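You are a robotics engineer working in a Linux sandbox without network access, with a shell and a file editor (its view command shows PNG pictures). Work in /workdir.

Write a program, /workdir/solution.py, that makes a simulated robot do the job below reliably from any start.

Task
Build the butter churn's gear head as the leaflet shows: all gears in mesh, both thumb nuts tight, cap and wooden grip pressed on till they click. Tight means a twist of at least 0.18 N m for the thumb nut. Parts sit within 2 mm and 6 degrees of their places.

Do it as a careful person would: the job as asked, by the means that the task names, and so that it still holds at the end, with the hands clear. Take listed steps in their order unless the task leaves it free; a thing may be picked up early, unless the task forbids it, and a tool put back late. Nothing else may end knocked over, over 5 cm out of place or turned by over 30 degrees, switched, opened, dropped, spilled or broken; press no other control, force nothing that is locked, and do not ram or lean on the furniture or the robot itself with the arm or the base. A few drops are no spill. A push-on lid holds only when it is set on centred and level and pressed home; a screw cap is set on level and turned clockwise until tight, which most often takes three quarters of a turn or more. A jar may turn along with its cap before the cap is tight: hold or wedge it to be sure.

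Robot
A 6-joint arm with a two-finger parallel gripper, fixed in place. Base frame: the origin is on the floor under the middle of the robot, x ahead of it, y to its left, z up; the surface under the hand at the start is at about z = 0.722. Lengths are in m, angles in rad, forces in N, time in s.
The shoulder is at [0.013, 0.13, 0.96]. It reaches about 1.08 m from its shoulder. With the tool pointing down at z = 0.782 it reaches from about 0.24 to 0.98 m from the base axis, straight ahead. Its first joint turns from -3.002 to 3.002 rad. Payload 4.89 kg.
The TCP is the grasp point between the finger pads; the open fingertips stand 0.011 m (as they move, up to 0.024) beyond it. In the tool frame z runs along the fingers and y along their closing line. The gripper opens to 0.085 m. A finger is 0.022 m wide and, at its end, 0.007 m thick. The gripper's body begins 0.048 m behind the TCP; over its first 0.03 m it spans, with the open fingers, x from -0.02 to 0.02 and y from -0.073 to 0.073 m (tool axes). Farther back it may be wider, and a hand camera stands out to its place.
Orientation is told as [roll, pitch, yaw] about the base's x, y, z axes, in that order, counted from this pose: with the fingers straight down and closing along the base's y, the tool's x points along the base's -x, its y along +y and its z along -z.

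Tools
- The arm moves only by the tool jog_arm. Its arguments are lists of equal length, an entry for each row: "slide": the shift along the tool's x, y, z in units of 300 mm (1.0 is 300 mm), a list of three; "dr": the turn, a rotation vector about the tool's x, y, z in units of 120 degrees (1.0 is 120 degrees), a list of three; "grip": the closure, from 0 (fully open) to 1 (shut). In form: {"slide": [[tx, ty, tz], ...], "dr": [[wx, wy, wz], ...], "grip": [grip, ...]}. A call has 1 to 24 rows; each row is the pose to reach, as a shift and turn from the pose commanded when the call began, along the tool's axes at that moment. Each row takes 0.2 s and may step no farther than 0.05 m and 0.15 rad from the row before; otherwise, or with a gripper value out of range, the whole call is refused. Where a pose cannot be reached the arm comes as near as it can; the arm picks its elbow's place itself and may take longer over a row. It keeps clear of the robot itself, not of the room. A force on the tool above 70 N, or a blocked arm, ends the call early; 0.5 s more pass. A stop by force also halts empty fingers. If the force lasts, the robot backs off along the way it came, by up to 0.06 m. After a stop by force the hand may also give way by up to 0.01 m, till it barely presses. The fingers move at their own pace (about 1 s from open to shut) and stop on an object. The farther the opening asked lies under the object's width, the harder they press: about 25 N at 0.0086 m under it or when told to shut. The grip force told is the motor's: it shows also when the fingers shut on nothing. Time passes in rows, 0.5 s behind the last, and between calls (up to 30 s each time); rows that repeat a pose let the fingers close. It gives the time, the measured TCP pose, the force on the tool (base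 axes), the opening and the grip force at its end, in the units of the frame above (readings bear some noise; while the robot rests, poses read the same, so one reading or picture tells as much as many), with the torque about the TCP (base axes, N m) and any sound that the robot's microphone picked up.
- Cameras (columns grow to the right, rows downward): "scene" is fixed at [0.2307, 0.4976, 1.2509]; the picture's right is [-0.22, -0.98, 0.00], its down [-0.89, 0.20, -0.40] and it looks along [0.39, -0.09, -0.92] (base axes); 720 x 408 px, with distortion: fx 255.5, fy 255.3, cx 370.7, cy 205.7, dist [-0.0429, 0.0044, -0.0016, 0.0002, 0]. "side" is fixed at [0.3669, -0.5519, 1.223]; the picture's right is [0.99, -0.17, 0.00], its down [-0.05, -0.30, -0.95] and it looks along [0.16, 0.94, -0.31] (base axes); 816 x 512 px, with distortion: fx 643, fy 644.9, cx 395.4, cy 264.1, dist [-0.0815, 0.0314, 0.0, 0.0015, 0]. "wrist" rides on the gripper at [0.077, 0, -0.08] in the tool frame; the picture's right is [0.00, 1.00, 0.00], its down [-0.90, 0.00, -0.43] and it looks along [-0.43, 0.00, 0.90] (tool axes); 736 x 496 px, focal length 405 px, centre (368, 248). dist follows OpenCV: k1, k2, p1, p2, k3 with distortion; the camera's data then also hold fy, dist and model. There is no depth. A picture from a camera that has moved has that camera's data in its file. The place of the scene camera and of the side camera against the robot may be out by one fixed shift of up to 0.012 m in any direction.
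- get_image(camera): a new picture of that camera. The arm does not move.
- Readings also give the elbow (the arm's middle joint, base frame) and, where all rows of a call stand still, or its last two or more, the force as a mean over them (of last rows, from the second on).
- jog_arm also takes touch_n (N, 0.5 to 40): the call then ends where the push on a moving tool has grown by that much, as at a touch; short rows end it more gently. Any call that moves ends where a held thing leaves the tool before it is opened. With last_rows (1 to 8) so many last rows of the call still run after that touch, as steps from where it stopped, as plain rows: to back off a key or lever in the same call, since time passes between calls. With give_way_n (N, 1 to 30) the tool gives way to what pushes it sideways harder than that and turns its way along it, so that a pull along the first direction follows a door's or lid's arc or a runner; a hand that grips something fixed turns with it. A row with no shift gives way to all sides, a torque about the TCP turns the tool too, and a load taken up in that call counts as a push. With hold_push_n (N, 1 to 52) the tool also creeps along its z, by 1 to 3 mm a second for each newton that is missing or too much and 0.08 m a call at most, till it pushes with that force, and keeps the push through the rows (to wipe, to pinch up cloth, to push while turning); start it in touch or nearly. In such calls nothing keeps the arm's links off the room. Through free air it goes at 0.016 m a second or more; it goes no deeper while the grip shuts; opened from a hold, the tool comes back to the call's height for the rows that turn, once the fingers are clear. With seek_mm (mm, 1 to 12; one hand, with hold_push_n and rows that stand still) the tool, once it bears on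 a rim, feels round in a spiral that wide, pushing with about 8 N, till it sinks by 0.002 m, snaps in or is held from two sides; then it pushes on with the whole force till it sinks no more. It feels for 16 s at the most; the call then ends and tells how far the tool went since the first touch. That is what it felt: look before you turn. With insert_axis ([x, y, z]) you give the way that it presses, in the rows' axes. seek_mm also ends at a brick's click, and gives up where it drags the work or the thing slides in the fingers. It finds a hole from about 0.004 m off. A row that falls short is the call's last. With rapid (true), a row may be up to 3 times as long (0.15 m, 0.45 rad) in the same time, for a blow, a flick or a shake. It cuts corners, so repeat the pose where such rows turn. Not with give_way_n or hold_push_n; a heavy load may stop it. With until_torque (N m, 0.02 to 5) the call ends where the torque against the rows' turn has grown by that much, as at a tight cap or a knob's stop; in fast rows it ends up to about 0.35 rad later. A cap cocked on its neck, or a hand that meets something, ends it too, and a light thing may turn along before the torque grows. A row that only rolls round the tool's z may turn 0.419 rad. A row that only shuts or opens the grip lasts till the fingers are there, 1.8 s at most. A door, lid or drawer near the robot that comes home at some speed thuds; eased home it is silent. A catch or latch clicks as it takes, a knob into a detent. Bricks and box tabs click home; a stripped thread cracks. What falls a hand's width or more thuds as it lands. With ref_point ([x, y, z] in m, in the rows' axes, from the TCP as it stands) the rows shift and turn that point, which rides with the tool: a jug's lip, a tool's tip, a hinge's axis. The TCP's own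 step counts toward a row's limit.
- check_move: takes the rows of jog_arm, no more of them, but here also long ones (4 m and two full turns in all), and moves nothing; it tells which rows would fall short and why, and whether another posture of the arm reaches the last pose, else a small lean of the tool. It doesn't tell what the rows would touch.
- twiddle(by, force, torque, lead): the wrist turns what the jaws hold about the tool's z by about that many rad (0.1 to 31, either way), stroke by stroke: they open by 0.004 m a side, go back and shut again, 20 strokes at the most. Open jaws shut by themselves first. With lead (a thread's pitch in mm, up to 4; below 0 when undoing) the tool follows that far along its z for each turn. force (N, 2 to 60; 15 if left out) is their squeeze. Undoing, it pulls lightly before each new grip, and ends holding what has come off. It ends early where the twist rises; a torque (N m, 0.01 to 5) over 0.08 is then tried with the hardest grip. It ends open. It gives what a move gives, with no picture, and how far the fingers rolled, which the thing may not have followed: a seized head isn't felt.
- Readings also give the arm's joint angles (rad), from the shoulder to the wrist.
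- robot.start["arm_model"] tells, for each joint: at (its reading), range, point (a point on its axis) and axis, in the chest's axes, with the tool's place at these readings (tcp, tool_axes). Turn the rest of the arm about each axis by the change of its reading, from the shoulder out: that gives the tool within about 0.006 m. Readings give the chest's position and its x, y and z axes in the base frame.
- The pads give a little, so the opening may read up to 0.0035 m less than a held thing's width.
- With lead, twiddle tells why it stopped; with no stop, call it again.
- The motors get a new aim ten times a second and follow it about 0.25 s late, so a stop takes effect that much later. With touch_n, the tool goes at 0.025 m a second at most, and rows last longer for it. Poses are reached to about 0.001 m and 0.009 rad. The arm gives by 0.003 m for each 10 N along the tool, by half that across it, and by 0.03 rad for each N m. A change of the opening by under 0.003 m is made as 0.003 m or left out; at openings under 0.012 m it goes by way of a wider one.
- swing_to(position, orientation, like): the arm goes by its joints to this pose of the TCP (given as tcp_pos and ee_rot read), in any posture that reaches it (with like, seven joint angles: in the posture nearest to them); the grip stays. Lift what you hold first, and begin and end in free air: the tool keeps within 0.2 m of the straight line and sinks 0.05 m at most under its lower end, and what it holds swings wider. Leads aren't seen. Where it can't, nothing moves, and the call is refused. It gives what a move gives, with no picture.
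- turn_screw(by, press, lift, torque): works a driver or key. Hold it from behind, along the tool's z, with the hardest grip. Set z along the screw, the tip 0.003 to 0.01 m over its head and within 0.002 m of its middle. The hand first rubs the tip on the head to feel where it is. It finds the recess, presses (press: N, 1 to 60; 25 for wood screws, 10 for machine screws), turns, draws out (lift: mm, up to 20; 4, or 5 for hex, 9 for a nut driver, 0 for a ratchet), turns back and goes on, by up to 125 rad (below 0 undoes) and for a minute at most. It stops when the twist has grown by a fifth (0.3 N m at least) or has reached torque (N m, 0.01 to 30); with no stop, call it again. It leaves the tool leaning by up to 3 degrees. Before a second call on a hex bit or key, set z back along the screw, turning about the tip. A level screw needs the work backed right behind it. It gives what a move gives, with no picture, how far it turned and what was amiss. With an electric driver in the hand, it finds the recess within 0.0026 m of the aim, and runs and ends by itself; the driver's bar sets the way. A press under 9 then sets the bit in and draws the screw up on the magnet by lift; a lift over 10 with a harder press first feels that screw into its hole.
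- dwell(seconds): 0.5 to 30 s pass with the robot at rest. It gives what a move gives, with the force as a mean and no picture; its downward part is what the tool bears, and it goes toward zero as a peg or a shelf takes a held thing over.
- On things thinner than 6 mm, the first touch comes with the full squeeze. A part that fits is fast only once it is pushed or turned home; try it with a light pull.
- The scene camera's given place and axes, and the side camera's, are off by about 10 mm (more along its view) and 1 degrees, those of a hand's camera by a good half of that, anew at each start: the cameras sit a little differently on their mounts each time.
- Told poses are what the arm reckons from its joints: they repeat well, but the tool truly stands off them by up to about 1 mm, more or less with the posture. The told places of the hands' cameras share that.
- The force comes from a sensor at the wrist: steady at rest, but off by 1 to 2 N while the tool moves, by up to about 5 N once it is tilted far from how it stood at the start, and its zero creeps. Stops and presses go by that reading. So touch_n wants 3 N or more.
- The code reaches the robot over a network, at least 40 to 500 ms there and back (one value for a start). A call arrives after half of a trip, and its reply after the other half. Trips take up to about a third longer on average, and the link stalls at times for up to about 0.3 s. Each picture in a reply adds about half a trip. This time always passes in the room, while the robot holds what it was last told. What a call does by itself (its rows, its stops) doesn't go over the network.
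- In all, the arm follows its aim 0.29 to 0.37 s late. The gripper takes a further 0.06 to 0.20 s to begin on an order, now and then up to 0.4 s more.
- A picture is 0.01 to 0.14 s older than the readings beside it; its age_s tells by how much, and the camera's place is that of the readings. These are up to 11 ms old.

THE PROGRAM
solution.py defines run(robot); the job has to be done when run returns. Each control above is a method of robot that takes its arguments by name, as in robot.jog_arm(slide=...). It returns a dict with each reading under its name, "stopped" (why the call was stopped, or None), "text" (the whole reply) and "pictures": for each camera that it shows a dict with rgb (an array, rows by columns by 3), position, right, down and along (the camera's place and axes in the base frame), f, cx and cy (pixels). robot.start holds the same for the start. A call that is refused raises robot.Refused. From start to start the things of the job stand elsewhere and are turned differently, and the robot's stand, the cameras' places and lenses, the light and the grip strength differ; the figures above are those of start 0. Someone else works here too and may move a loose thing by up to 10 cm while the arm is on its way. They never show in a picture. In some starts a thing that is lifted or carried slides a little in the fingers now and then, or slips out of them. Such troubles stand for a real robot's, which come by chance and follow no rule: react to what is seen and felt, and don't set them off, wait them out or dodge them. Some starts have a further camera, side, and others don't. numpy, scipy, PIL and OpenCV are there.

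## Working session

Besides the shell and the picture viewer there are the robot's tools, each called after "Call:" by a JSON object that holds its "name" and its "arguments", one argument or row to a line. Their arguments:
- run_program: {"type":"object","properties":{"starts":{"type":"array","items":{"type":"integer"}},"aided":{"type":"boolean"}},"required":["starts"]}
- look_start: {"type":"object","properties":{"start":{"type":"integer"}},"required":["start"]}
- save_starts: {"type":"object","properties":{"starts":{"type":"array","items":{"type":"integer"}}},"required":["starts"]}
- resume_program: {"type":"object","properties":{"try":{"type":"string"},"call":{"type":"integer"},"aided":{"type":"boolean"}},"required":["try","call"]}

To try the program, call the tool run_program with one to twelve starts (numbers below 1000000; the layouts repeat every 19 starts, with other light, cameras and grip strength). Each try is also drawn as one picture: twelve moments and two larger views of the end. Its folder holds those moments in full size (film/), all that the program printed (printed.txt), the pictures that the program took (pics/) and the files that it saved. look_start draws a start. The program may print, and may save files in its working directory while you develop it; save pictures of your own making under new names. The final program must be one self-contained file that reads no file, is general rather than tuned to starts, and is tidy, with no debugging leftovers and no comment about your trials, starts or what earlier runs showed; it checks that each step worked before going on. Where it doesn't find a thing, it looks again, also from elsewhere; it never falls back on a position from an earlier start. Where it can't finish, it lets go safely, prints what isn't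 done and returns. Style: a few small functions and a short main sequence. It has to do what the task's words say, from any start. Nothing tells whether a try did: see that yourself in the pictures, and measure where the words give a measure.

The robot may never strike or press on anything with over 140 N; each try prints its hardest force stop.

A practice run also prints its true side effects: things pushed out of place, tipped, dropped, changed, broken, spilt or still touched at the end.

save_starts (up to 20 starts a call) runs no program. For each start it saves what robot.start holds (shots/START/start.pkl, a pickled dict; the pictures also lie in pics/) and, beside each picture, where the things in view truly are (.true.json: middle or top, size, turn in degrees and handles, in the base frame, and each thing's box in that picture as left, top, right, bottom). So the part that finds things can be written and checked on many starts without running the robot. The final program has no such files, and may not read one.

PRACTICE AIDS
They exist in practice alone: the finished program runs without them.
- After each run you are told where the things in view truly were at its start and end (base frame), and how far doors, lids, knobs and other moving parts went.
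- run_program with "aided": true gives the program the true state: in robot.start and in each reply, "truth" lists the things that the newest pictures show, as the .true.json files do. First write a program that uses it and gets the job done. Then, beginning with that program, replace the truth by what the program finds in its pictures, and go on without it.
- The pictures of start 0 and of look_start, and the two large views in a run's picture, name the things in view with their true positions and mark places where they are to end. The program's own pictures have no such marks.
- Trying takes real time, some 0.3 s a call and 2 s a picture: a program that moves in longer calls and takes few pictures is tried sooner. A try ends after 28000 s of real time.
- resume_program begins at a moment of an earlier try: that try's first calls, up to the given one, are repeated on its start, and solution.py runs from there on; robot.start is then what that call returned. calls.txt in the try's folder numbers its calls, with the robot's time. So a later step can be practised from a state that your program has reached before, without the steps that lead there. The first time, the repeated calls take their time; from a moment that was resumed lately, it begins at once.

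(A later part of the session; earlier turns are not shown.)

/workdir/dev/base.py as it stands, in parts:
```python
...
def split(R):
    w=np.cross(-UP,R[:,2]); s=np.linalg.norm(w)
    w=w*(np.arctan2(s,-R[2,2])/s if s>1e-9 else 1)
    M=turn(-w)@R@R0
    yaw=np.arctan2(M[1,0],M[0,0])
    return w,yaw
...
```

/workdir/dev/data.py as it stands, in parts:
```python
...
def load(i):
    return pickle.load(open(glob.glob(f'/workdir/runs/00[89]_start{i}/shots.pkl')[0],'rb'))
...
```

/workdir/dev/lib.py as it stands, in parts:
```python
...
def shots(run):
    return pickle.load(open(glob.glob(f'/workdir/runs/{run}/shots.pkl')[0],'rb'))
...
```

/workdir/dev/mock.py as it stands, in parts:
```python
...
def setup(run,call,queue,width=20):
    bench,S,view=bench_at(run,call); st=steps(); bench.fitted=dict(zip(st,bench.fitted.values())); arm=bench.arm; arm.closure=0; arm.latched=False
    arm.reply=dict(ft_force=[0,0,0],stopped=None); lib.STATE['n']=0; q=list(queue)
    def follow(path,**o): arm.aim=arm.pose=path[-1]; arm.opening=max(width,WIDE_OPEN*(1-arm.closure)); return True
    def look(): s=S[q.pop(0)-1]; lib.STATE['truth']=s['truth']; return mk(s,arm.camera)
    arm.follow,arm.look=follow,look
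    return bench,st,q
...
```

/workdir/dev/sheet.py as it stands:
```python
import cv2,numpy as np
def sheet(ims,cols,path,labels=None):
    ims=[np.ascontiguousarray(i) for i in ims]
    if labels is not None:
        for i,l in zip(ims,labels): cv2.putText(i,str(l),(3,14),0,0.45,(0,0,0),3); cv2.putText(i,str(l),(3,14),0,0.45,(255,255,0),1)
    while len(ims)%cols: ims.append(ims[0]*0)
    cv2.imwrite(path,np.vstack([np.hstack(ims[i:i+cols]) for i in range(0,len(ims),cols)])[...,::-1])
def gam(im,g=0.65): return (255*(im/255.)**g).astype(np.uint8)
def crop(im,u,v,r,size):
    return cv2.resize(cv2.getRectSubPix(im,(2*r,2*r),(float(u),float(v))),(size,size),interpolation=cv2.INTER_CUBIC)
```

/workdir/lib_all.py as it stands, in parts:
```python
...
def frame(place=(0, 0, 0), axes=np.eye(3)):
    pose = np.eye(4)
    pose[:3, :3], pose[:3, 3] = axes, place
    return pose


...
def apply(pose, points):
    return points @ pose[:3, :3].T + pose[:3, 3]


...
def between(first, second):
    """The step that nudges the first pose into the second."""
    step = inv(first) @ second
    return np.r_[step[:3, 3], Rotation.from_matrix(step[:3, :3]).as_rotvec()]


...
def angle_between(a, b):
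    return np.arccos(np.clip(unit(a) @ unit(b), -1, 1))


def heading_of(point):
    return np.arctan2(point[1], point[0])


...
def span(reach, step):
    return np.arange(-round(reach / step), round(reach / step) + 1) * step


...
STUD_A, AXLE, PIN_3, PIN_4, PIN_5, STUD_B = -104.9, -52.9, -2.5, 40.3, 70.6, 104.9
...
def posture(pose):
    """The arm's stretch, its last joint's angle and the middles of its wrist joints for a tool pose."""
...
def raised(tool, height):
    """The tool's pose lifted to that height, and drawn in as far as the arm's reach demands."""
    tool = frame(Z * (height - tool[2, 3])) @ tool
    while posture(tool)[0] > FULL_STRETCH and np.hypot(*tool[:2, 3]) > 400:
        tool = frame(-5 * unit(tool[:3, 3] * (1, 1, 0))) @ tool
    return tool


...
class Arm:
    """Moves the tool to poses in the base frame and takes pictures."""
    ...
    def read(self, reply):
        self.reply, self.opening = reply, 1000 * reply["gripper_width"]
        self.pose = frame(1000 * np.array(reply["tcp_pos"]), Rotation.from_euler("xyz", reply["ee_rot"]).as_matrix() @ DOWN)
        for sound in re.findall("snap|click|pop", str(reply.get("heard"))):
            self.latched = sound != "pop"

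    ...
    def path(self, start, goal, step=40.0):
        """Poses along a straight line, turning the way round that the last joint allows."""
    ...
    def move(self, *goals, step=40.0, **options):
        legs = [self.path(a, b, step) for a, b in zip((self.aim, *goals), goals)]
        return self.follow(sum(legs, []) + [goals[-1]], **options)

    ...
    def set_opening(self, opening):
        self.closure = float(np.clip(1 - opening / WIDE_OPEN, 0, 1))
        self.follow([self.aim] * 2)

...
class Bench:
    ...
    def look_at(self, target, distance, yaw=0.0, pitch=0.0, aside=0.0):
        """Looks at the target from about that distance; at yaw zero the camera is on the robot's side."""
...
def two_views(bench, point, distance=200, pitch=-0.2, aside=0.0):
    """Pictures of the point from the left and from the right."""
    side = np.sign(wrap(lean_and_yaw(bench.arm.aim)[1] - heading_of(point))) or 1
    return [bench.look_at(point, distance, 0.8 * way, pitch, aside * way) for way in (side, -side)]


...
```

```bash
cd /workdir && cat dev/hooks.py dev/log.py dev/lib.py dev/mock.py dev/t2.py dev/lg; ls runs | tail -30; free -m; df -h . | tail -1
```

```text
# ======== dev hooks
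import pickle as _pk, time as _time
np.set_printoptions(precision=2,suppress=True,linewidth=200)
SHOTS=[]; STATE={}
_look=Arm.look
def _look2(self):
    reply=self.robot.get_image(camera="wrist"); STATE['truth']=reply.get('truth'); STATE['calls']=STATE.get('calls',0)+1
    v=View(reply["pictures"]["wrist"]["rgb"], self.camera, self.pose, self.opening)
    SHOTS.append(dict(rgb=cv2.imencode('.png',v.rgb)[1],tool=v.tool,opening=v.opening,cam=self.camera.pose.copy(),told=self.camera.told,truth=reply.get('truth'),t=self.reply['time'],tag=STATE.get('tag')))
    return v
Arm.look=_look2
def save_shots(): _pk.dump(SHOTS,open('shots.pkl','wb'))
def tell(arm,label):
    r=arm.reply; print('%6.1f'%r['time'],label,'p',arm.pose[:3,3],'F',arm.force,'M',np.array(r['moment']),'w %.1f'%arm.opening,'g',r['grasp_force'],'|',(r['stopped'] or '')[:60],{k:v for k,v in r.items() if k not in ('stopped','text','time','tcp_pos','ee_rot','ft_force','moment','gripper_width','grasp_force','joint angles','elbow',"joints allow a turn about the tool's z of",'pictures','truth','chest position','chest axes') and not k.startswith('stopped in')} or '')
KINDS={k.name:k for k in (CASE,BUSH,COLLAR,PILLAR,PINION,DOUBLE,DRIVE,BRIDGE,NUT,CRANK,CAP,GRIP)}
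def true_things(start):
    import glob,json
    th={}
    for f in glob.glob(f'/workdir/shots/{start%19}/pics/*.true.json'):
        for t in json.load(open(f))['things']: th[(t['name'],tuple(t['centre']))]=t
    return [from_truth(th[k]) for k in sorted(th)]
def from_truth(t):
    k=KINDS[t['name']]; R=turn(Z*np.radians(t['yaw']))
    if t['tilt']>3: R=(R@turn(-Y*np.radians(t['tilt'])) if t['tilt']>60 else turn(unit(np.array([1.,-1,0]))*np.radians(t['tilt']))@R)
    mid=(k.shape.skin.min(0)+k.shape.skin.max(0))/2
    return Thing(k,frame(1000*np.array(t['centre'])-R@mid,R))

# ======== dev log
def log(*a):
    with open('log.txt','a') as f: f.write('%6.1f '%STATE.get('t',0)+' '.join(str(x) for x in a).replace('np.float64','')+'\n')
def _tr(kind,c):
    m=[t for t in STATE.get('truth') or [] if t['name']==kind.name]
    if not m: return ''
    t=min(m,key=lambda t:np.linalg.norm(1000*np.array(t['centre'])-c)); return 'ERR %s truetilt %d yaw %d'%(np.round(c-1000*np.array(t['centre']),1),t['tilt'],t['yaw'])
def _desc(th,tool=None):
    p=th.pose_at(tool); c=apply(p,th.kind.middle); return '%s %s tilt %.1f yaw %.0f %s'%(th.kind.name,np.round(c,1),np.degrees(angle_between(p[:3,2],Z)),np.degrees(heading_of(p[:3,0])),_tr(th.kind,c))
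def _call(): return STATE['n']+STATE.get('calls',0)
_read=Arm.read
def _read2(self,r):
    _read(self,r); STATE['t']=r['time']; STATE['n']=STATE.get('n',-1)+1
    if r.get('stopped') or r.get('heard'): log('   STOP call',_call(),(r['stopped'] or '')[:100],'HEARD '+r['heard'] if r.get('heard') else '','p',self.pose[:3,3],'F',np.array(r['ft_force']),'w %.1f'%self.opening)
Arm.read=_read2
def _wrap(name,after,before=None):
    f=globals()[name]
    def g(*a,**k):
        st=before(*a,**k) if before else None
        try: r=f(*a,**k)
        except Trouble as e:
            if not getattr(e,'seen',0): log('TROUBLE in',name,e,'call',_call(),'shot',len(SHOTS)); e.seen=1
            raise
        after(st,r,*a,**k); return r
    g.__name__=name; globals()[name]=g
_deg=np.array([1,1,1,57.3,57.3,57.3])
def _store(bench,step,action=None):
    _pk.dump(dict(board=bench.board.pose,case=bench.case.pose,cam=bench.arm.camera.pose,told=bench.arm.camera.told,parts=[(p.kind.name,p.pose) for p in bench.parts],fitted=[(p.kind.name,p.pose) for p in bench.fitted.values()],xs=[s.x for s in bench.fitted],aim=bench.arm.aim,closure=bench.arm.closure,grey=bench.grey),open('state_%d.pkl'%_call(),'wb'))
    log('=====',step.kind.name,step.x,'call',_call(),'shot',len(SHOTS),'cpu %.0f'%_time.process_time())
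_wrap('install',lambda *a:save_shots(),_store)
_wrap('find_case',lambda st,r,b,v:log('case',_desc(b.case),between(b.arm.camera.told,b.arm.camera.pose)*_deg))
_wrap('survey',lambda st,r,b,*a:log('survey shot',len(SHOTS)))
_wrap('scan',lambda st,r,b,*a:log('scan missing',[k.name for k in st] if len(st)<15 else 'all','->',[k.name for k in b.missing()]) if len(st)<15 or b.missing() else None,lambda b,*a:b.missing())
_wrap('locate',lambda st,r,b,k:log('located',_desc(r[0]),'s %.2f'%support(*r)[0],'shot',len(SHOTS)))
_wrap('plan',lambda st,r,b,part,*a:log('plan',r and [round(np.degrees(angle_between(t[:3,2],-Z))) for t in r],r and 'tip %s'%apply(inv(part.pose)@r[0],Z*finger_length(part.kind.width))))
_wrap('reach_for',lambda st,r,b,part,*a:log('reached',between(st,part.pose)*_deg,_desc(part)),lambda b,part,*a:part.pose)
_wrap('take',lambda st,r,b,*a:log('took w %.1f'%b.arm.opening,'F',np.array(b.arm.reply['ft_force'])))
def _hold(st,r,b,v):
    sups=STATE['sups'][-2:]; log(' hold'+(' SLID' if sups[0]>sups[1]+.07 else ''),between(st,b.held.pose)*_deg,'s %.2f/%.2f'%(sups[1],sups[0]),_desc(b.held,v.tool),'shot',len(SHOTS))
_wrap('measure_hold',_hold,lambda b,v:b.held.pose)
_wrap('measure_case',lambda st,r,b,*a:log(' case',between(st,b.case.pose)*_deg,'s %.2f'%STATE['sups'][-1] if r else 'HIDDEN',_tr(CASE,apply(b.case.pose,CASE.middle))),lambda b,*a:b.case.pose)
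_wrap('refind_case',lambda st,r,b,*a:log('REFIND case',between(st,b.case.pose)*_deg,'s',np.array(STATE['sups'][-3:]),_tr(CASE,apply(b.case.pose,CASE.middle)),'shot',len(SHOTS)),lambda b,*a:b.case.pose)
_wrap('let_go',lambda *a:None,lambda b,w:log('let go F',np.array(b.arm.reply['ft_force']),'p',b.arm.pose[:3,3]))
_wrap('inspect',lambda st,r,b,step:log('inspect',*((between(step.seat(b),b.fitted[step].pose)*_deg,_desc(b.fitted[step].moved(b.case.pose))) if step in b.fitted else ('NONE',)),'s %.2f'%STATE['sups'][-1],'shot',len(SHOTS)))
_wrap('remedy',lambda st,r,b,step,*a:r and log('remedy',r.__name__,'call',_call()))
for _n in ('set_down','true_up'): _wrap(_n,lambda *a:None,lambda *a,_n=_n:log(_n.upper()))
for _n in ('thread_on','tighten','press','fit','recover'): _wrap(_n,lambda *a:None)
_support=support
def support(*a,**k):
    r=_support(*a,**k); STATE['sups']=STATE.get('sups',[])[-5:]+[r[0]]; return r
_run=run
def run(robot):
    t0=_time.time()
    try: _run(robot)
    finally: save_shots(); log('end real %.0f cpu %.0f'%(_time.time()-t0,_time.process_time()))
"""all src + hooks as a module"""
import glob,os
exec(compile(''.join(open(f).read() for f in sorted(glob.glob('/workdir/src/[a-z]_*.py')))+open('/workdir/dev/hooks.py').read(),'/workdir/lib_all.py','exec'))
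open('/workdir/lib_all.py','w').write(''.join(open(f).read() for f in sorted(glob.glob('/workdir/src/[a-z]_*.py')))+open('/workdir/dev/hooks.py').read())
from sheet import *
def draw(view,things,im=None,k=1,col=(0,255,0),others=()):
    im=cv2.resize(gam(view.rgb,.8),None,fx=k,fy=k,interpolation=cv2.INTER_CUBIC) if im is None else im
    for t in things:
        for p in view.edges(t,others)[1]:
            u,v=np.round((p+.5)*k-.5).astype(int); im[v,u]=col
    return im
import pickle
def shots(run):
    return pickle.load(open(glob.glob(f'/workdir/runs/{run}/shots.pkl')[0],'rb'))
def mkcam(s,pose=None):
    cam=Camera.__new__(Camera); cam.pose,cam.told,cam.focal,cam.centre=s['cam'] if pose is None else pose,s['told'],404.6,np.array([368,248.]); return cam
def mk(s,cam=None): return View(cv2.imdecode(s['rgb'],1),cam or mkcam(s),s['tool'],s['opening'])
class FakeArm: opening=85; 
def bench_of(run):
    S=shots(run); b,c,cam=pickle.load(open(glob.glob(f'/workdir/runs/{run}/state.pkl')[0],'rb'))[:3]
    arm=Arm.__new__(Arm); arm.camera=mkcam(S[0],cam); arm.opening=85; bench=Bench(arm); bench.board,bench.case=Thing(BOARD,b),Thing(CASE,c)
    def view(s):
        return bench.prepare(mk(s,arm.camera))
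    return bench,S,view
def small(im,k=.5): return cv2.resize(im,None,fx=k,fy=k,interpolation=cv2.INTER_AREA)[::-1,::-1]
def shade(v,im): im=im.copy(); im[v.ignored>0]=(im[v.ignored>0]*.6+np.array([0,0,70])).astype(np.uint8); return im
def bench_at(run,call):
    S=shots(run); st=pickle.load(open(f'/workdir/runs/{run}/state_{call}.pkl','rb'))
    arm=Arm.__new__(Arm); arm.camera=mkcam(S[-1],st['cam']); arm.opening=85; arm.aim=arm.pose=st['aim']; bench=Bench(arm); bench.board,bench.case=Thing(BOARD,st['board']),Thing(CASE,st['case'])
    bench.parts=[Thing(KINDS[n],p) for n,p in st['parts']]; bench.fitted={Step(KINDS[n],0,0):Thing(KINDS[n],p) for k,(n,p) in enumerate(st["fitted"])}; bench.rebuild(); bench.grey=st['grey']
    return bench,S,lambda i:bench.prepare(mk(S[i-1],arm.camera))
"""stand-in arm: follows orders, returns queued stored pictures"""
import lib,os,time
from lib import *
os.chdir('/tmp'); 
if os.path.exists('log.txt'): os.remove('log.txt')
exec(open('/workdir/dev/log.py').read(),lib.__dict__)
from lib import *
def steps():
    return list(dict.fromkeys(leaflet_steps()))
def setup(run,call,queue,width=20):
    bench,S,view=bench_at(run,call); st=steps(); bench.fitted=dict(zip(st,bench.fitted.values())); arm=bench.arm; arm.closure=0; arm.latched=False
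    arm.reply=dict(ft_force=[0,0,0],stopped=None); lib.STATE['n']=0; q=list(queue)
    def follow(path,**o): arm.aim=arm.pose=path[-1]; arm.opening=max(width,WIDE_OPEN*(1-arm.closure)); return True
    def look(): s=S[q.pop(0)-1]; lib.STATE['truth']=s['truth']; return mk(s,arm.camera)
    arm.follow,arm.look=follow,look
    return bench,st,q
def show(): print(open('log.txt').read()); os.remove('log.txt')
from mock import *
b,st,_=setup('022_start62',464,[136,137,138,139,140],16); inspect(b,st[12]) if 0 else None
b,st,_=setup('022_start60',156,[51,52,53,54,54,54,54],14.7); fit(b,st[4])
b,st,_=setup('022_start60',156,[51,52,53,55,56],14.7); part,views=locate(b,DRIVE); g=plan(b,part,seat_goals(b,st[4]),1.15); take(b,part,g[0],views); withdraw(b)
b,st,_=setup('022_start58',324,[100,101,102,103,104,105,106],38); fit(b,st[9]); inspect(b,st[9]); print(remedy(b,st[9],True))
b,st,_=setup('022_start58',324,[100,101,102,107,108],38);part,views=locate(b,BRIDGE); g=plan(b,part,seat_goals(b,st[9]),1.15); take(b,part,g[0],views); recover(b)
b,st,_=setup('022_start59',408,[115,116,117,118,119,120,121,122,123,124],16); fit(b,st[12]); inspect(b,st[12]); print(remedy(b,st[12],True)); true_up(b,st[12])
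show()
#!/bin/bash
# dev/lg RUN 'from regex' nth lines
awk -v p="$2" -v n="${3:-1}" '$0~p{c++} c>=n' /workdir/runs/$1/log.txt | head -${4:-30} | sed -E 's/the force on the tool changed by as much as was asked; the commanded pose now li?e?s? /touch/; s/; the commanded pose is now the( measured one)?//; s/stopped in //; s/ +/ /g; s/\[ /[/g' | cut -c1-175
019_start29
019_start30
020_start7
020_start8
021_start7
021_start8
022_start57
022_start58
022_start59
022_start60
022_start61
022_start62
022_start66
022_start67
022_start68
022_start69
022_start70
022_start75
023_start79
023_start80
023_start81
023_start85
023_start86
023_start88
023_start89
023_start90
023_start91
023_start92
023_start93
023_start94
               total        used        free      shared  buff/cache   available
Mem:            3984         374        2986          13         864        3610
Swap:              0           0           0
/dev/vda        252G  8.7G   73G  11% /
```

```bash
cd /workdir && for s in 86 88 89 94; do echo "== $s"; grep -n -B3 -A1 "out of reach" runs/023_start$s/log.txt | head -24 | cut -c1-200; done; ls runs/023_start86 | head -40; head -5 runs/023_start86/calls.txt
```

```text
== 86
274-3418.5 scan missing ['crank'] -> ['crank']
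275-3487.6 survey shot 487
276-3487.6 scan missing ['crank'] -> ['crank']
277:3522.2 TROUBLE in survey the arm stopped on its way (out of reach) call 1218 shot 487
278-3534.4 REFIND case [0. 0. 0. 0. 0. 0.] s [0.45 0.46 0.46] ERR [0.1 0.1 0.6] truetilt 0 yaw -21 shot 489
== 88
288-3308.2 scan missing ['crank'] -> ['crank']
289-3375.0 survey shot 432
290-3375.0 scan missing ['crank'] -> ['crank']
291:3409.4 TROUBLE in survey the arm stopped on its way (out of reach) call 1147 shot 432
292-3419.2 REFIND case [0. 0. 0. 0. 0. 0.] s [0.38 0.38 0.38] ERR [-0.2  0.5 -0.4] truetilt 1 yaw 54 shot 434
== 89
271-2910.8 scan missing ['wooden grip'] -> ['wooden grip']
272-2977.2 survey shot 395
273-2977.2 scan missing ['wooden grip'] -> ['wooden grip']
274:3011.4 TROUBLE in survey the arm stopped on its way (out of reach) call 1050 shot 395
275-3022.5 REFIND case [0. 0. 0. 0. 0. 0.] s [0.43 0.44 0.44] ERR [ 0.8 -0.2  0.2] truetilt 0 yaw -135 shot 397
== 94
192-1554.7 REFIND case [0. 0. 0. 0. 0. 0.] s [0.37 0.37 0.36] ERR [-0.9 -0.2 -0.1] truetilt 0 yaw -44 shot 162
193-1554.7 SET_DOWN
194-1593.8 let go F [-1.4 -0.8  0.1] p [359.5 520.  755. ]
195:1603.2 TROUBLE in inspect the arm stopped on its way (out of reach) call 527 shot 162
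196-1613.6 REFIND case [0. 0. 0. 0. 0. 0.] s [0.4  0.41 0.41] ERR [-0.9 -0.2 -0.1] truetilt 0 yaw -44 shot 164
--
210-1742.3    STOP call 558 stopped in row 6: the force on the tool changed by as much as was asked; the commanded pose now lies  p [532.6 508.6 828.7] F [-0.9 -0.3 -1.1] w 26.9
211-1761.7    STOP call 560 stopped in row 4: the force on the tool changed by as much as was asked; the commanded pose now lies  p [533.2 507.3 826.3] F [-0.9 -0.4 -0.4] w 26.3
212-1780.8 let go F [ 0.8 -4.3  7.4] p [532.9 508.2 824.5]
213:1796.2 TROUBLE in inspect the arm stopped on its way (out of reach) call 568 shot 172
214-1807.0 REFIND case [0. 0. 0. 0. 0. 0.] s [0.37 0.38 0.38] ERR [-0.5 -0.  -0.3] truetilt 0 yaw -44 shot 174
--
252-2166.4    STOP call 644 stopped in row 5: the force on the tool changed by as much as was asked; the commanded pose now lies  p [530.8 507.4 829.2] F [-1.4 -0.3  0.4] w 25.5
253-2185.8    STOP call 646 stopped in row 4: the force on the tool changed by as much as was asked; the commanded pose now lies  p [530.7 507.5 829.1] F [0.8 0.3 1.4] w 25.5
254-2203.6 TROUBLE in thread_on the thumb nut does not find its pin call 647 shot 188
255:2209.5 TROUBLE in refind_case the arm stopped on its way (out of reach) call 649 shot 188
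256-2218.4 REFIND case [ 1.07  0.71 -0.64  0.58 -0.01 -0.25] s [0.26 0.34 0.34] ERR [-0.9 -0.4  0. ] truetilt 0 yaw -44 shot 190
calls.txt
film
film.png
log.txt
pics
printed.txt
shots.pkl
solution.py
state_101.pkl
state_127.pkl
state_154.pkl
state_188.pkl
state_215.pkl
state_22.pkl
state_268.pkl
state_294.pkl
state_320.pkl
state_349.pkl
state_392.pkl
state_439.pkl
state_75.pkl
1 1.1 s jog_arm
2 3.7 s jog_arm
3 3.7 s get_image
4 7.8 s jog_arm
5 7.9 s get_image
```

```bash
cd /workdir && for s in 90 92 85 79; do echo "== $s"; grep "=====\|end real" runs/023_start$s/log.txt | cut -c1-100; done
```

```text
== 90
  38.4 ===== wide bush -52.9 call 22 shot 10 cpu 7
 169.7 ===== pinion 40.3 call 75 shot 29 cpu 64
 217.0 ===== pinion 70.6 call 101 shot 36 cpu 66
 271.5 ===== double gear -2.5 call 129 shot 43 cpu 69
 381.0 ===== drive gear -52.9 call 184 shot 59 cpu 83
 444.3 ===== pillar -104.9 call 214 shot 67 cpu 91
 498.4 ===== pillar 104.9 call 241 shot 74 cpu 94
 552.5 ===== collar 40.3 call 268 shot 81 cpu 96
 657.9 ===== collar 70.6 call 323 shot 97 cpu 109
 709.1 ===== bridge 0 call 351 shot 104 cpu 113
 762.3 ===== thumb nut -104.9 call 380 shot 112 cpu 116
1059.2 ===== thumb nut 104.9 call 423 shot 122 cpu 315
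1409.4 ===== crank -52.9 call 499 shot 142 cpu 336
1475.1 ===== wooden grip 29.1 call 525 shot 149 cpu 352
1610.1 ===== crank -52.9 call 565 shot 158 cpu 367
1741.7 ===== axle cap -52.9 call 586 shot 163 cpu 423
1887.3 ===== crank -52.9 call 626 shot 172 cpu 439
1931.0 end real 6099 cpu 448
== 92
  43.1 ===== wide bush -52.9 call 22 shot 10 cpu 7
 191.9 ===== pinion 40.3 call 75 shot 29 cpu 74
 250.1 ===== pinion 70.6 call 102 shot 36 cpu 82
 318.4 ===== double gear -2.5 call 132 shot 43 cpu 89
 374.5 ===== drive gear -52.9 call 159 shot 50 cpu 93
 517.5 ===== pillar -104.9 call 218 shot 67 cpu 123
 574.8 ===== pillar 104.9 call 245 shot 74 cpu 126
 631.1 ===== collar 40.3 call 272 shot 81 cpu 130
 683.6 ===== collar 70.6 call 298 shot 88 cpu 133
 734.5 ===== bridge 0 call 324 shot 95 cpu 136
 791.8 ===== thumb nut -104.9 call 353 shot 103 cpu 140
1096.7 ===== thumb nut 104.9 call 396 shot 113 cpu 331
1445.7 ===== crank -52.9 call 465 shot 131 cpu 348
1870.6 ===== wooden grip 29.1 call 583 shot 163 cpu 494
2012.5 ===== crank -52.9 call 626 shot 174 cpu 508
2028.7 ===== axle cap -52.9 call 631 shot 176 cpu 518
2211.6 ===== crank -52.9 call 696 shot 197 cpu 541
2260.5 end real 6529 cpu 551
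== 85
  43.4 ===== wide bush -52.9 call 22 shot 10 cpu 7
 182.8 ===== pinion 40.3 call 75 shot 29 cpu 65
 236.6 ===== pinion 70.6 call 102 shot 36 cpu 67
 351.5 ===== double gear -2.5 call 158 shot 52 cpu 76
 410.2 ===== drive gear -52.9 call 186 shot 59 cpu 80
 480.8 ===== pillar -104.9 call 217 shot 67 cpu 88
 537.5 ===== pillar 104.9 call 244 shot 74 cpu 91
 593.8 ===== collar 40.3 call 271 shot 81 cpu 93
 642.9 ===== collar 70.6 call 297 shot 88 cpu 96
 701.8 ===== bridge 0 call 325 shot 95 cpu 100
 757.8 ===== thumb nut -104.9 call 354 shot 103 cpu 103
1056.2 ===== thumb nut 104.9 call 397 shot 113 cpu 297
1331.8 ===== crank -52.9 call 442 shot 124 cpu 302
== 79
  38.6 ===== wide bush -52.9 call 22 shot 10 cpu 7
 167.2 ===== pinion 40.3 call 75 shot 29 cpu 62
 214.7 ===== pinion 70.6 call 101 shot 36 cpu 64
 266.3 ===== double gear -2.5 call 128 shot 43 cpu 69
 324.1 ===== drive gear -52.9 call 156 shot 50 cpu 78
 393.5 ===== pillar -104.9 call 189 shot 58 cpu 90
 470.3 ===== pillar 104.9 call 226 shot 69 cpu 101
2798.2 end real 6209 cpu 935
```

```bash
cd /workdir && dev/lg 023_start90 'thumb nut -104.9 call' 1 22; sed -n 380,424p runs/023_start90/calls.txt | tr '\n' ';'; echo; ls runs/023_start94/pics | tail -5; cat runs/023_start94/printed.txt | head -30
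```

```text
 762.3 ===== thumb nut -104.9 call 380 shot 112 cpu 116
 772.6 located thumb nut [813.7 160.8 737.6] tilt 0.0 yaw 0 ERR [0.7 -0.2 -0.4] truetilt 0 yaw 111 s 0.80 shot 114
 772.6 plan [0, 0] tip [-0. 0. 2.5]
 782.3 reached [-0.32 0.09 -0.04 0.03 -0.04 -0. ] thumb nut [813.4 160.9 737.5] tilt 0.1 yaw 0 ERR [0.4 -0.1 -0.5] truetilt 0 yaw 111
 785.9 took w 25.6 F [-0.2 -0.3 -0.7]
 789.6 hold [-0.11 -0.01 0.25 -0.11 -0.1 0. ] s 0.75/0.74 thumb nut [640.2 533.6 854.6] tilt 0.5 yaw -43 ERR [0.2 -0.4 -0.4] truetilt 0 yaw 67 shot 116
 789.6 case [-0.15 -0.17 0.3 0.04 -0. 0.05] s 0.54 ERR [0.7 0.7 -0.2] truetilt 0 yaw -43
 792.0 hold [-0.08 0.01 0.16 -0.04 -0.08 0. ] s 0.70/0.69 thumb nut [640.5 534.1 818.4] tilt 0.1 yaw -43 ERR [0.5 0.1 -0.6] truetilt 0 yaw 67 shot 117
 792.0 case [-0.07 0.44 0.13 -0.04 -0.01 0.03] s 0.62 ERR [1. 1.1 -0.1] truetilt 0 yaw -43
 796.2 let go F [0. -1. 0.2] p [640. 534.4 822.6]
 810.0 case [0.38 -0.11 -0.41 -0.07 -0.05 -0.01] s 0.57 ERR [1.2 0.9 -0.5] truetilt 0 yaw -43
 810.0 inspect [0.06 0.13 5.86 0.51 -0.23 -0. ] thumb nut [641.2 533.2 802.5] tilt 0.5 yaw -43 ERR [0.2 0.2 -0.5] truetilt 0 yaw 66 s 0.83 shot 119
 810.0 remedy tighten call 406
 810.0 plan [0, 0] tip [-0. -0. 2.5]
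 822.2 reached [-0.28 -0.18 0.22 0.01 -0.02 0. ] thumb nut [640.9 533.3 802.7] tilt 0.5 yaw -43 ERR [-0.1 0.3 -0.3] truetilt 0 yaw 66
 999.2 STOP call 416 the twist at the wrist rose to the torque asked for p [640.6 533.3 818.7] F [-0.5 0. 0.2] w 38.7
 999.2 let go F [-0.5 0. 0.2] p [640.6 533.3 818.7]
1059.2 case [-0.18 -0.28 0.14 -0.03 0.05 -0.03] s 0.57 ERR [0.9 0.8 -0.3] truetilt 0 yaw -43
1059.2 inspect [0.03 0.13 -0.11 0.62 -0.07 0. ] thumb nut [641. 533.1 796.8] tilt 0.4 yaw -43 ERR [0. 0.1 -0.2] truetilt 0 yaw 50 s 0.77 shot 122
1059.2 ===== thumb nut 104.9 call 423 shot 122 cpu 315
1076.2 located thumb nut [1033. 142.7 738.1] tilt 0.0 yaw -135 ERR [0. -0.3 0.1] truetilt 0 yaw 19 s 0.83 shot 124
1076.2 plan [17, 17] tip [-1.04 1.04 4.72]
380 762.4 s get_image;381 765.1 s jog_arm;382 768.3 s jog_arm;383 768.4 s get_image;384 772.6 s jog_arm;385 772.7 s get_image;386 775.4 s jog_arm;387 777.1 s jog_arm;388 777.2 s get_image;389 778.8 s jog_arm;390 780.0 s jog_arm;391 782.3 s jog_arm;392 783.9 s jog_arm;393 785.9 s jog_arm;394 789.6 s jog_arm;395 789.7 s get_image;396 792.0 s jog_arm;397 792.0 s get_image;398 793.7 s jog_arm;399 796.2 s jog_arm;400 797.8 s jog_arm;401 799.8 s jog_arm;402 801.7 s jog_arm;403 805.3 s jog_arm;404 805.4 s get_image;405 810.0 s jog_arm;406 810.1 s get_image;407 815.4 s jog_arm;408 817.2 s jog_arm;409 817.2 s get_image;410 818.9 s jog_arm;411 820.0 s jog_arm;412 822.2 s jog_arm;413 876.5 s twiddle;414 931.9 s twiddle;415 985.1 s twiddle;416 999.2 s twiddle;417 1009.7 s jog_arm;418 1041.6 s jog_arm;419 1051.8 s jog_arm;420 1053.9 s jog_arm;421 1054.2 s get_image;422 1059.2 s jog_arm;423 1059.4 s get_image;424 1068.4 s jog_arm;
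717_wrist.png
724_wrist.json
724_wrist.png
726_wrist.json
726_wrist.png
Trying again: the arm stopped on its way (stopped in row 5: the held thing left the tool; the commanded pose is now the measured one).
Trying again: the thumb nut does not find its pin.
Trying again: the arm stopped on its way (out of reach).
Trying again: the arm stopped on its way (out of reach).
Trying again: the thumb nut does not find its pin.
Trying again: the thumb nut does not find its pin.
Trying again: the arm stopped on its way (out of reach).
Stopped: the thumb nut is not in its place. Not done: thumb nut, thumb nut, crank, wooden grip, axle cap.
```

```bash
cd /workdir && for s in 79 80 81 86 88 89 91 93 94; do echo "== $s"; grep "=====\|end real" runs/023_start$s/log.txt | awk '{printf "%s:%s ", $3, $NF}'; echo; done; for s in 90 92 85 86 88 89 93 94; do echo -n "$s: "; grep -A4 twiddle runs/023_start$s/calls.txt | awk '{printf "%s%s(%.0f) ", $1,substr($4,1,1), $2-p; p=$2}' | cut -c1-170; echo; done; for s in 90 92 85 86 88 89 93 94; do stat -c '%y %n' runs/023_start$s/state_3[5-9]*.pkl runs/023_start$s/state_4[0-4]*.pkl | cut -c12-19,36- | tr '\n' ' '; echo; done
```

```text
== 79
wide:7 pinion:62 pinion:64 double:69 drive:78 pillar:90 pillar:101 real:935 
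== 80
wide:7 pinion:70 pinion:73 double:76 drive:79 pillar:88 pillar:91 
== 81
wide:7 pinion:99 pinion:131 double:152 drive:189 pillar:232 pillar:244 collar:247 collar:260 bridge:284 thumb:287 
== 86
wide:7 pinion:72 pinion:78 double:84 drive:90 pillar:163 pillar:171 collar:186 collar:189 bridge:192 thumb:198 thumb:390 crank:399 real:2664 
== 88
wide:7 pinion:60 pinion:62 double:65 drive:69 pillar:77 pillar:80 collar:88 collar:91 bridge:110 thumb:113 thumb:325 crank:337 wooden:422 crank:475 real:2399 
== 89
wide:7 pinion:69 pinion:78 double:81 drive:84 pillar:93 pillar:95 collar:109 collar:112 bridge:115 thumb:118 thumb:321 crank:327 wooden:349 real:1742 
== 91
wide:7 pinion:69 pinion:75 double:80 drive:89 pillar:100 pillar:105 collar:110 collar:113 bridge:116 thumb:119 
== 93
wide:7 pinion:79 pinion:94 double:138 drive:141 pillar:150 pillar:207 collar:209 collar:213 bridge:221 thumb:224 thumb:411 crank:418 
== 94
wide:10 pinion:66 pinion:71 double:77 drive:85 pillar:99 pillar:120 collar:143 collar:147 bridge:150 thumb:153 real:416 
90: 413t(876) 414t(55) 415t(53) 416t(14) 417j(10) 418j(32) 419j(10) 420j(2) --(-1054) 489t(1270) 490t(55) 491t(56) 492t(14) 493j(1) 494j(2) 495j(2) 496j(3) 

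92: 386t(908) 387t(55) 388t(56) 389t(15) 390j(8) 391j(32) 392j(13) 393j(3) --(-1091) 455t(1307) 456t(55) 457t(54) 458t(14) 459j(1) 460j(2) 461j(2) 462j(3) 

85: 
86: 382t(852) 383t(53) 384t(54) 385t(16) 386j(11) 387j(32) 388j(15) 389j(3) --(-1036) 429t(1182) 430t(56) 431t(55) 432t(15) 433j(1) 434j(3) 435j(2) 436j(4) 

88: 361t(801) 362t(54) 363t(54) 364t(13) 365j(11) 366j(32) 367j(13) 368j(3) --(-981) 408t(1134) 409t(53) 410t(54) 411t(13) 412j(2) 413j(2) 414j(2) 415j(3) 

89: 380t(802) 381t(53) 382t(53) 383t(13) 384j(12) 385j(32) 386j(12) 387j(4) --(-981) 427t(1126) 428t(55) 429t(54) 430t(13) 431j(2) 432j(2) 433j(2) 434j(3) 

93: 
94: 472t(1029) 473t(53) 474t(53) 475t(52) 476t(35) 477t(24) 478t(46) 479t(52) 480j(10) 481j(2) 482j(2) 483j(6) 

18:03:56 runs/023_start90/state_351.pkl 18:05:08 runs/023_start90/state_380.pkl 18:53:12 runs/023_start90/state_423.pkl 
18:07:38 runs/023_start92/state_353.pkl 18:53:17 runs/023_start92/state_396.pkl 
18:06:30 runs/023_start85/state_354.pkl 18:53:17 runs/023_start85/state_397.pkl 19:03:54 runs/023_start85/state_442.pkl 
18:53:15 runs/023_start86/state_392.pkl 19:04:34 runs/023_start86/state_439.pkl 
18:53:17 runs/023_start88/state_371.pkl 19:03:36 runs/023_start88/state_418.pkl 
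18:53:16 runs/023_start89/state_390.pkl 19:03:18 runs/023_start89/state_437.pkl 
18:07:59 runs/023_start93/state_373.pkl 18:09:04 runs/023_start93/state_399.pkl 18:10:24 runs/023_start93/state_429.pkl 
18:05:15 runs/023_start94/state_355.pkl 18:06:22 runs/023_start94/state_381.pkl 18:07:28 runs/023_start94/state_410.pkl grep: runs/023_start85/calls.txt: No such file or directory
grep: runs/023_start93/calls.txt: No such file or directory
stat: cannot statx 'runs/023_start92/state_4[0-4]*.pkl': No such file or directory
```

```bash
cd /workdir && cat > dev/t9.py <<'E'
from mock import *
import lib
for run,call in (('023_start94',381),('023_start86',439),('023_start88',418),('023_start89',437)):
    S=shots(run); print(run,len(S))
    bench,st,q=setup(run,call,[1]*50,85)
    arm=bench.arm; arm.opening=85
    def follow(path,**o):
        ps=[posture(p) for p in path]
        print('   path n',len(path),'stretch %.0f..%.0f'%(min(p[0] for p in ps),max(p[0] for p in ps)),'roll %.2f..%.2f'%(min(p[1] for p in ps),max(p[1] for p in ps)),'end',path[-1][:3,3],'head %.0f'%np.degrees(heading_of(path[-1][:3,3])),'lean %.0f'%np.degrees(angle_between(path[-1][:3,2],-Z)), 'wrist r %.0f'%min(np.hypot(*(p[2][0][:2]-[60,0])) for p in ps))
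        arm.aim=arm.pose=path[-1]; return True
    arm.follow=follow
    for det in (0.5,-0.5):
        bench.detour=det; print(' detour',det)
        if '94' in run:
            arm.aim=arm.pose=S[161]['tool']
            two_views(bench,apply(bench.case.pose,np.array([STUD_A,0,66.])),pitch=-.35)
        else:
            arm.aim=arm.pose=S[{'86':486,'88':431,'89':394}[run[-2:]]]['tool']
            spots = [(x, -255, 9) for x in span(450, 150)] + [(-x, -50, 9) for x in span(400, 200)]
            for spot in apply(bench.board.pose, np.array(spots) - 120 * bench.detour * Y)[:1]: bench.look_at(spot,310,0,-.1)
E
./py dev/t9.py; for s in 86:1218 88:1147 89:1050 94:527; do sed -n "$((${s#*:}-3)),$((${s#*:}+1))p" runs/023_start${s%:*}/calls.txt | tr '\n' ';'; echo; done
```

```text
023_start94 192
 detour 0.5
   path n 17 stretch 463..623 roll -1.62..-0.28 end [550.74 475.57 877.94] head 41 lean 20 wrist r 486
   path n 19 stretch 487..571 roll -1.62..0.19 end [501.22 490.79 877.94] head 44 lean 20 wrist r 584
 detour -0.5
   path n 10 stretch 463..535 roll -0.50..-0.28 end [516.12 475.51 877.94] head 43 lean 20 wrist r 486
   path n 19 stretch 482..582 roll -0.50..1.32 end [502.16 525.39 877.94] head 46 lean 20 wrist r 579
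023_start86 639
 detour 0.5
   path n 13 stretch 529..765 roll -0.68..0.47 end [ 78.53 630.88 913.66] head 83 lean 6 wrist r 609
 detour -0.5
   path n 9 stretch 628..765 roll 0.46..0.47 end [ 95.46 730.92 913.66] head 83 lean 6 wrist r 712
023_start88 588
 detour 0.5
   path n 9 stretch 507..711 roll -0.71..-0.10 end [255.5  569.07 928.46] head 66 lean 6 wrist r 580
 detour -0.5
   path n 8 stretch 622..711 roll -0.10..0.46 end [267.22 689.78 928.46] head 69 lean 6 wrist r 701
023_start89 551
 detour 0.5
   path n 9 stretch 478..657 roll -0.70..-0.09 end [ 99.13 574.97 917.28] head 80 lean 6 wrist r 555
 detour -0.5
   path n 8 stretch 588..657 roll -0.09..0.47 end [111.12 686.67 917.28] head 81 lean 6 wrist r 670
1215 3487.6 s jog_arm;1216 3487.9 s get_image;1217 3519.1 s jog_arm;1218 3522.2 s jog_arm;1219 3523.9 s jog_arm;
1144 3375.0 s jog_arm;1145 3375.5 s get_image;1146 3406.7 s jog_arm;1147 3409.4 s jog_arm;1148 3410.7 s jog_arm;
1047 2977.2 s jog_arm;1048 2977.5 s get_image;1049 3008.6 s jog_arm;1050 3011.4 s jog_arm;1051 3013.0 s jog_arm;
524 1595.7 s jog_arm;525 1598.0 s jog_arm;526 1600.3 s jog_arm;527 1603.2 s jog_arm;528 1605.3 s jog_arm;
```

```bash
cd /workdir && cat > dev/t9.py <<'E'
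from mock import *
import lib,pickle
out={}
for run,call in (('023_start94',381),('023_start86',439)):
    S=shots(run); bench,st,q=setup(run,call,[1]*50,85)
    arm=bench.arm; arm.opening=85; rec=[]
    def follow(path,**o):
        rec.append((arm.aim,path)); arm.aim=arm.pose=path[-1]; return True
    arm.follow=follow
    for det in (0.5,-0.5):
        bench.detour=det
        if '94' in run:
            arm.aim=arm.pose=frame((359.5,520,815),S[159]['tool'][:3,:3])
            bench.look_at(apply(bench.case.pose,np.array([STUD_A,0,66.])),200,.8,-.35)
            arm.aim=arm.pose=frame((359.5,520,815),S[159]['tool'][:3,:3])
            bench.look_at(apply(bench.case.pose,np.array([STUD_A,0,66.])),200,-.8,-.35)
        else:
            arm.aim=arm.pose=S[486]['tool']
            spot=apply(bench.board.pose, np.array([-450,-255,9.]) - 120 * bench.detour * Y); bench.look_at(spot,310,0,-.1)
    out[run]=rec
pickle.dump(out,open('/workdir/dev/paths.pkl','wb'))
E
./py dev/t9.py; cat > dev/x_paths.py <<'E'

def run(robot):
    import pickle
    arm=Arm(robot); out=pickle.load(open('/workdir/dev/paths.pkl','rb'))
    for rec in out['023_start86']+out['023_start94']:
        start,path=rec; up=frame(100*Z)
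        print('to start',arm.move(raised(arm.aim,1050),raised(start,1050),up@start))
        ok=arm.follow([up@p for p in path]); print(ok,between(up@path[-1],arm.pose).round(3),len(path),arm.reply['text'][:400] if not ok else '')
E
./build dev/x_paths.py; (nohup sh -c 'while true; do echo $(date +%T) $(free -m | awk "/Mem/{print \$3,\$7}") $(ps -eo rss,comm --sort=-rss | head -4 | tail -3 | awk "{printf \"%d:%s \", \$1/1024,\$2}"); sleep 20; done' > /workdir/mem.log 2>&1 &) ; echo ok
```

```text
ok
```

Call:
{"name": "run_program", "arguments": {
  "starts": [86]
}}

```text
start 86: the program ran to its end; ended at 53 s after 14 calls; force stops 0; side effects: none; picture: runs/024_start86/film.png
truly, at the start (base frame, m): gear case middle [0.566, 0.556, 0.781], turned -21.0 degrees; wide bush middle [0.169, 0.695, 0.737], turned 3.0 degrees; pinion middle [0.777, 0.252, 0.739], turned 37.0 degrees; collar middle [0.595, 0.27, 0.738], turned 163.0 degrees; pinion middle [0.481, 0.334, 0.737], turned 86.0 degrees; collar middle [0.576, 0.312, 0.738], turned -114.0 degrees; double gear middle [0.405, 0.753, 0.746], turned -101.0 degrees; drive gear middle [0.405, 0.482, 0.76], turned 123.0 degrees; pillar middle [0.822, 0.158, 0.747], turned -116.0 degrees; pillar middle [0.54, 0.243, 0.731], turned -46.0 degrees; bridge middle [0.759, 0.349, 0.746], turned -45.0 degrees; crank middle [0.105, 0.735, 0.749], turned 46.0 degrees; thumb nut middle [0.797, 0.394, 0.738], turned -99.0 degrees; thumb nut middle [0.645, 0.298, 0.738], turned -153.0 degrees; axle cap middle [0.525, 0.372, 0.739], turned 3.0 degrees; wooden grip middle [0.319, 0.838, 0.744], turned 129.0 degrees
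truly, at the end (base frame, m): gear case middle [0.566, 0.556, 0.781], turned -21.0 degrees; wide bush middle [0.169, 0.695, 0.737], turned 3.0 degrees; pinion middle [0.777, 0.252, 0.739], turned 37.0 degrees; collar middle [0.595, 0.27, 0.738], turned 163.0 degrees; pinion middle [0.481, 0.334, 0.737], turned 86.0 degrees; collar middle [0.576, 0.312, 0.738], turned -114.0 degrees; double gear middle [0.405, 0.753, 0.746], turned -101.0 degrees; drive gear middle [0.405, 0.482, 0.76], turned 123.0 degrees; pillar middle [0.822, 0.158, 0.747], turned -116.0 degrees; pillar middle [0.54, 0.243, 0.731], turned -46.0 degrees; bridge middle [0.759, 0.349, 0.746], turned -45.0 degrees; crank middle [0.105, 0.735, 0.749], turned 46.0 degrees; thumb nut middle [0.797, 0.394, 0.738], turned -99.0 degrees; thumb nut middle [0.645, 0.298, 0.738], turned -153.0 degrees; axle cap middle [0.525, 0.372, 0.739], turned 3.0 degrees; wooden grip middle [0.319, 0.838, 0.744], turned 129.0 degrees
to start True
True [-0.573  0.22  -0.179  0.005 -0.003  0.003] 13 
to start True
True [-0.129  0.025 -0.426  0.002  0.002  0.   ] 9 
to start True
True [-0.054 -0.073  0.487 -0.001 -0.003 -0.003] 27 
to start True
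True [ 0.488  0.064  0.395  0.004 -0.001  0.001] 16 
to start True
True [-0.018 -0.212 -0.059 -0.003  0.004  0.002] 20 
to start True
True [ 0.239  0.11   0.593 -0.002  0.004  0.001] 9
```

```bash
cd /workdir && grep -rhoE "commanded pose[^|{]{0,200}" runs/0[01]*/printed.txt | cut -c1-200 | sed -E 's/[0-9]+\.[0-9]+/N/g' | sort | uniq -c | sort -rn | head -20; tail -3 mem.log
```

```text
      7 commanded pose now lies on the row's line, as far along as the tool got"}
      7 commanded pose now lies on the row's line, as far along as the tool got 
20:46:23 376 3608 16:python3.13 13:process_api 4:sh
20:46:43 364 3620 16:python3.13 13:process_api 4:sh
20:47:03 356 3627 16:python3.13 13:process_api 4:sh
```

```bash
cd /workdir && cat > dev/x_paths.py <<'E'

def run(robot):
    np.set_printoptions(precision=3,suppress=True)
    arm=Arm(robot); arm.set_opening(0)
    def raw(dz=0,n=2,**o):
        p=arm.pose; arm.read(robot.jog_arm(slide=[[0,0,dz/300*min(1,(k+1)/max(1,n-2))] for k in range(n)],dr=[[0,0,0]]*n,grip=[1]*n,**o))
        t=arm.reply['text']; print(dz,o,between(p,arm.pose),arm.reply['ft_force'],'|',arm.reply['stopped'],'|',[l for l in t.split('\n') if 'command' in l or 'went' in l][:2])
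    arm.move(raised(arm.aim,800))
    raw(80,22,touch_n=5); raw(); raw(0,8,hold_push_n=25); print(arm.reply['text']); raw(); raw(-30,6)
    raw(40,22,touch_n=5); raw(0,4,hold_push_n=9,seek_mm=4); print(arm.reply['text']); raw(); raw(-30,6)
    arm.set_opening(30)
    p=arm.pose; arm.read(robot.twiddle(by=2,lead=1.0,torque=.25,force=15)); print(between(p,arm.pose),arm.reply['text']); raw(); raw(-30,6)
E
./build dev/x_paths.py
```

```text
(no output)
```

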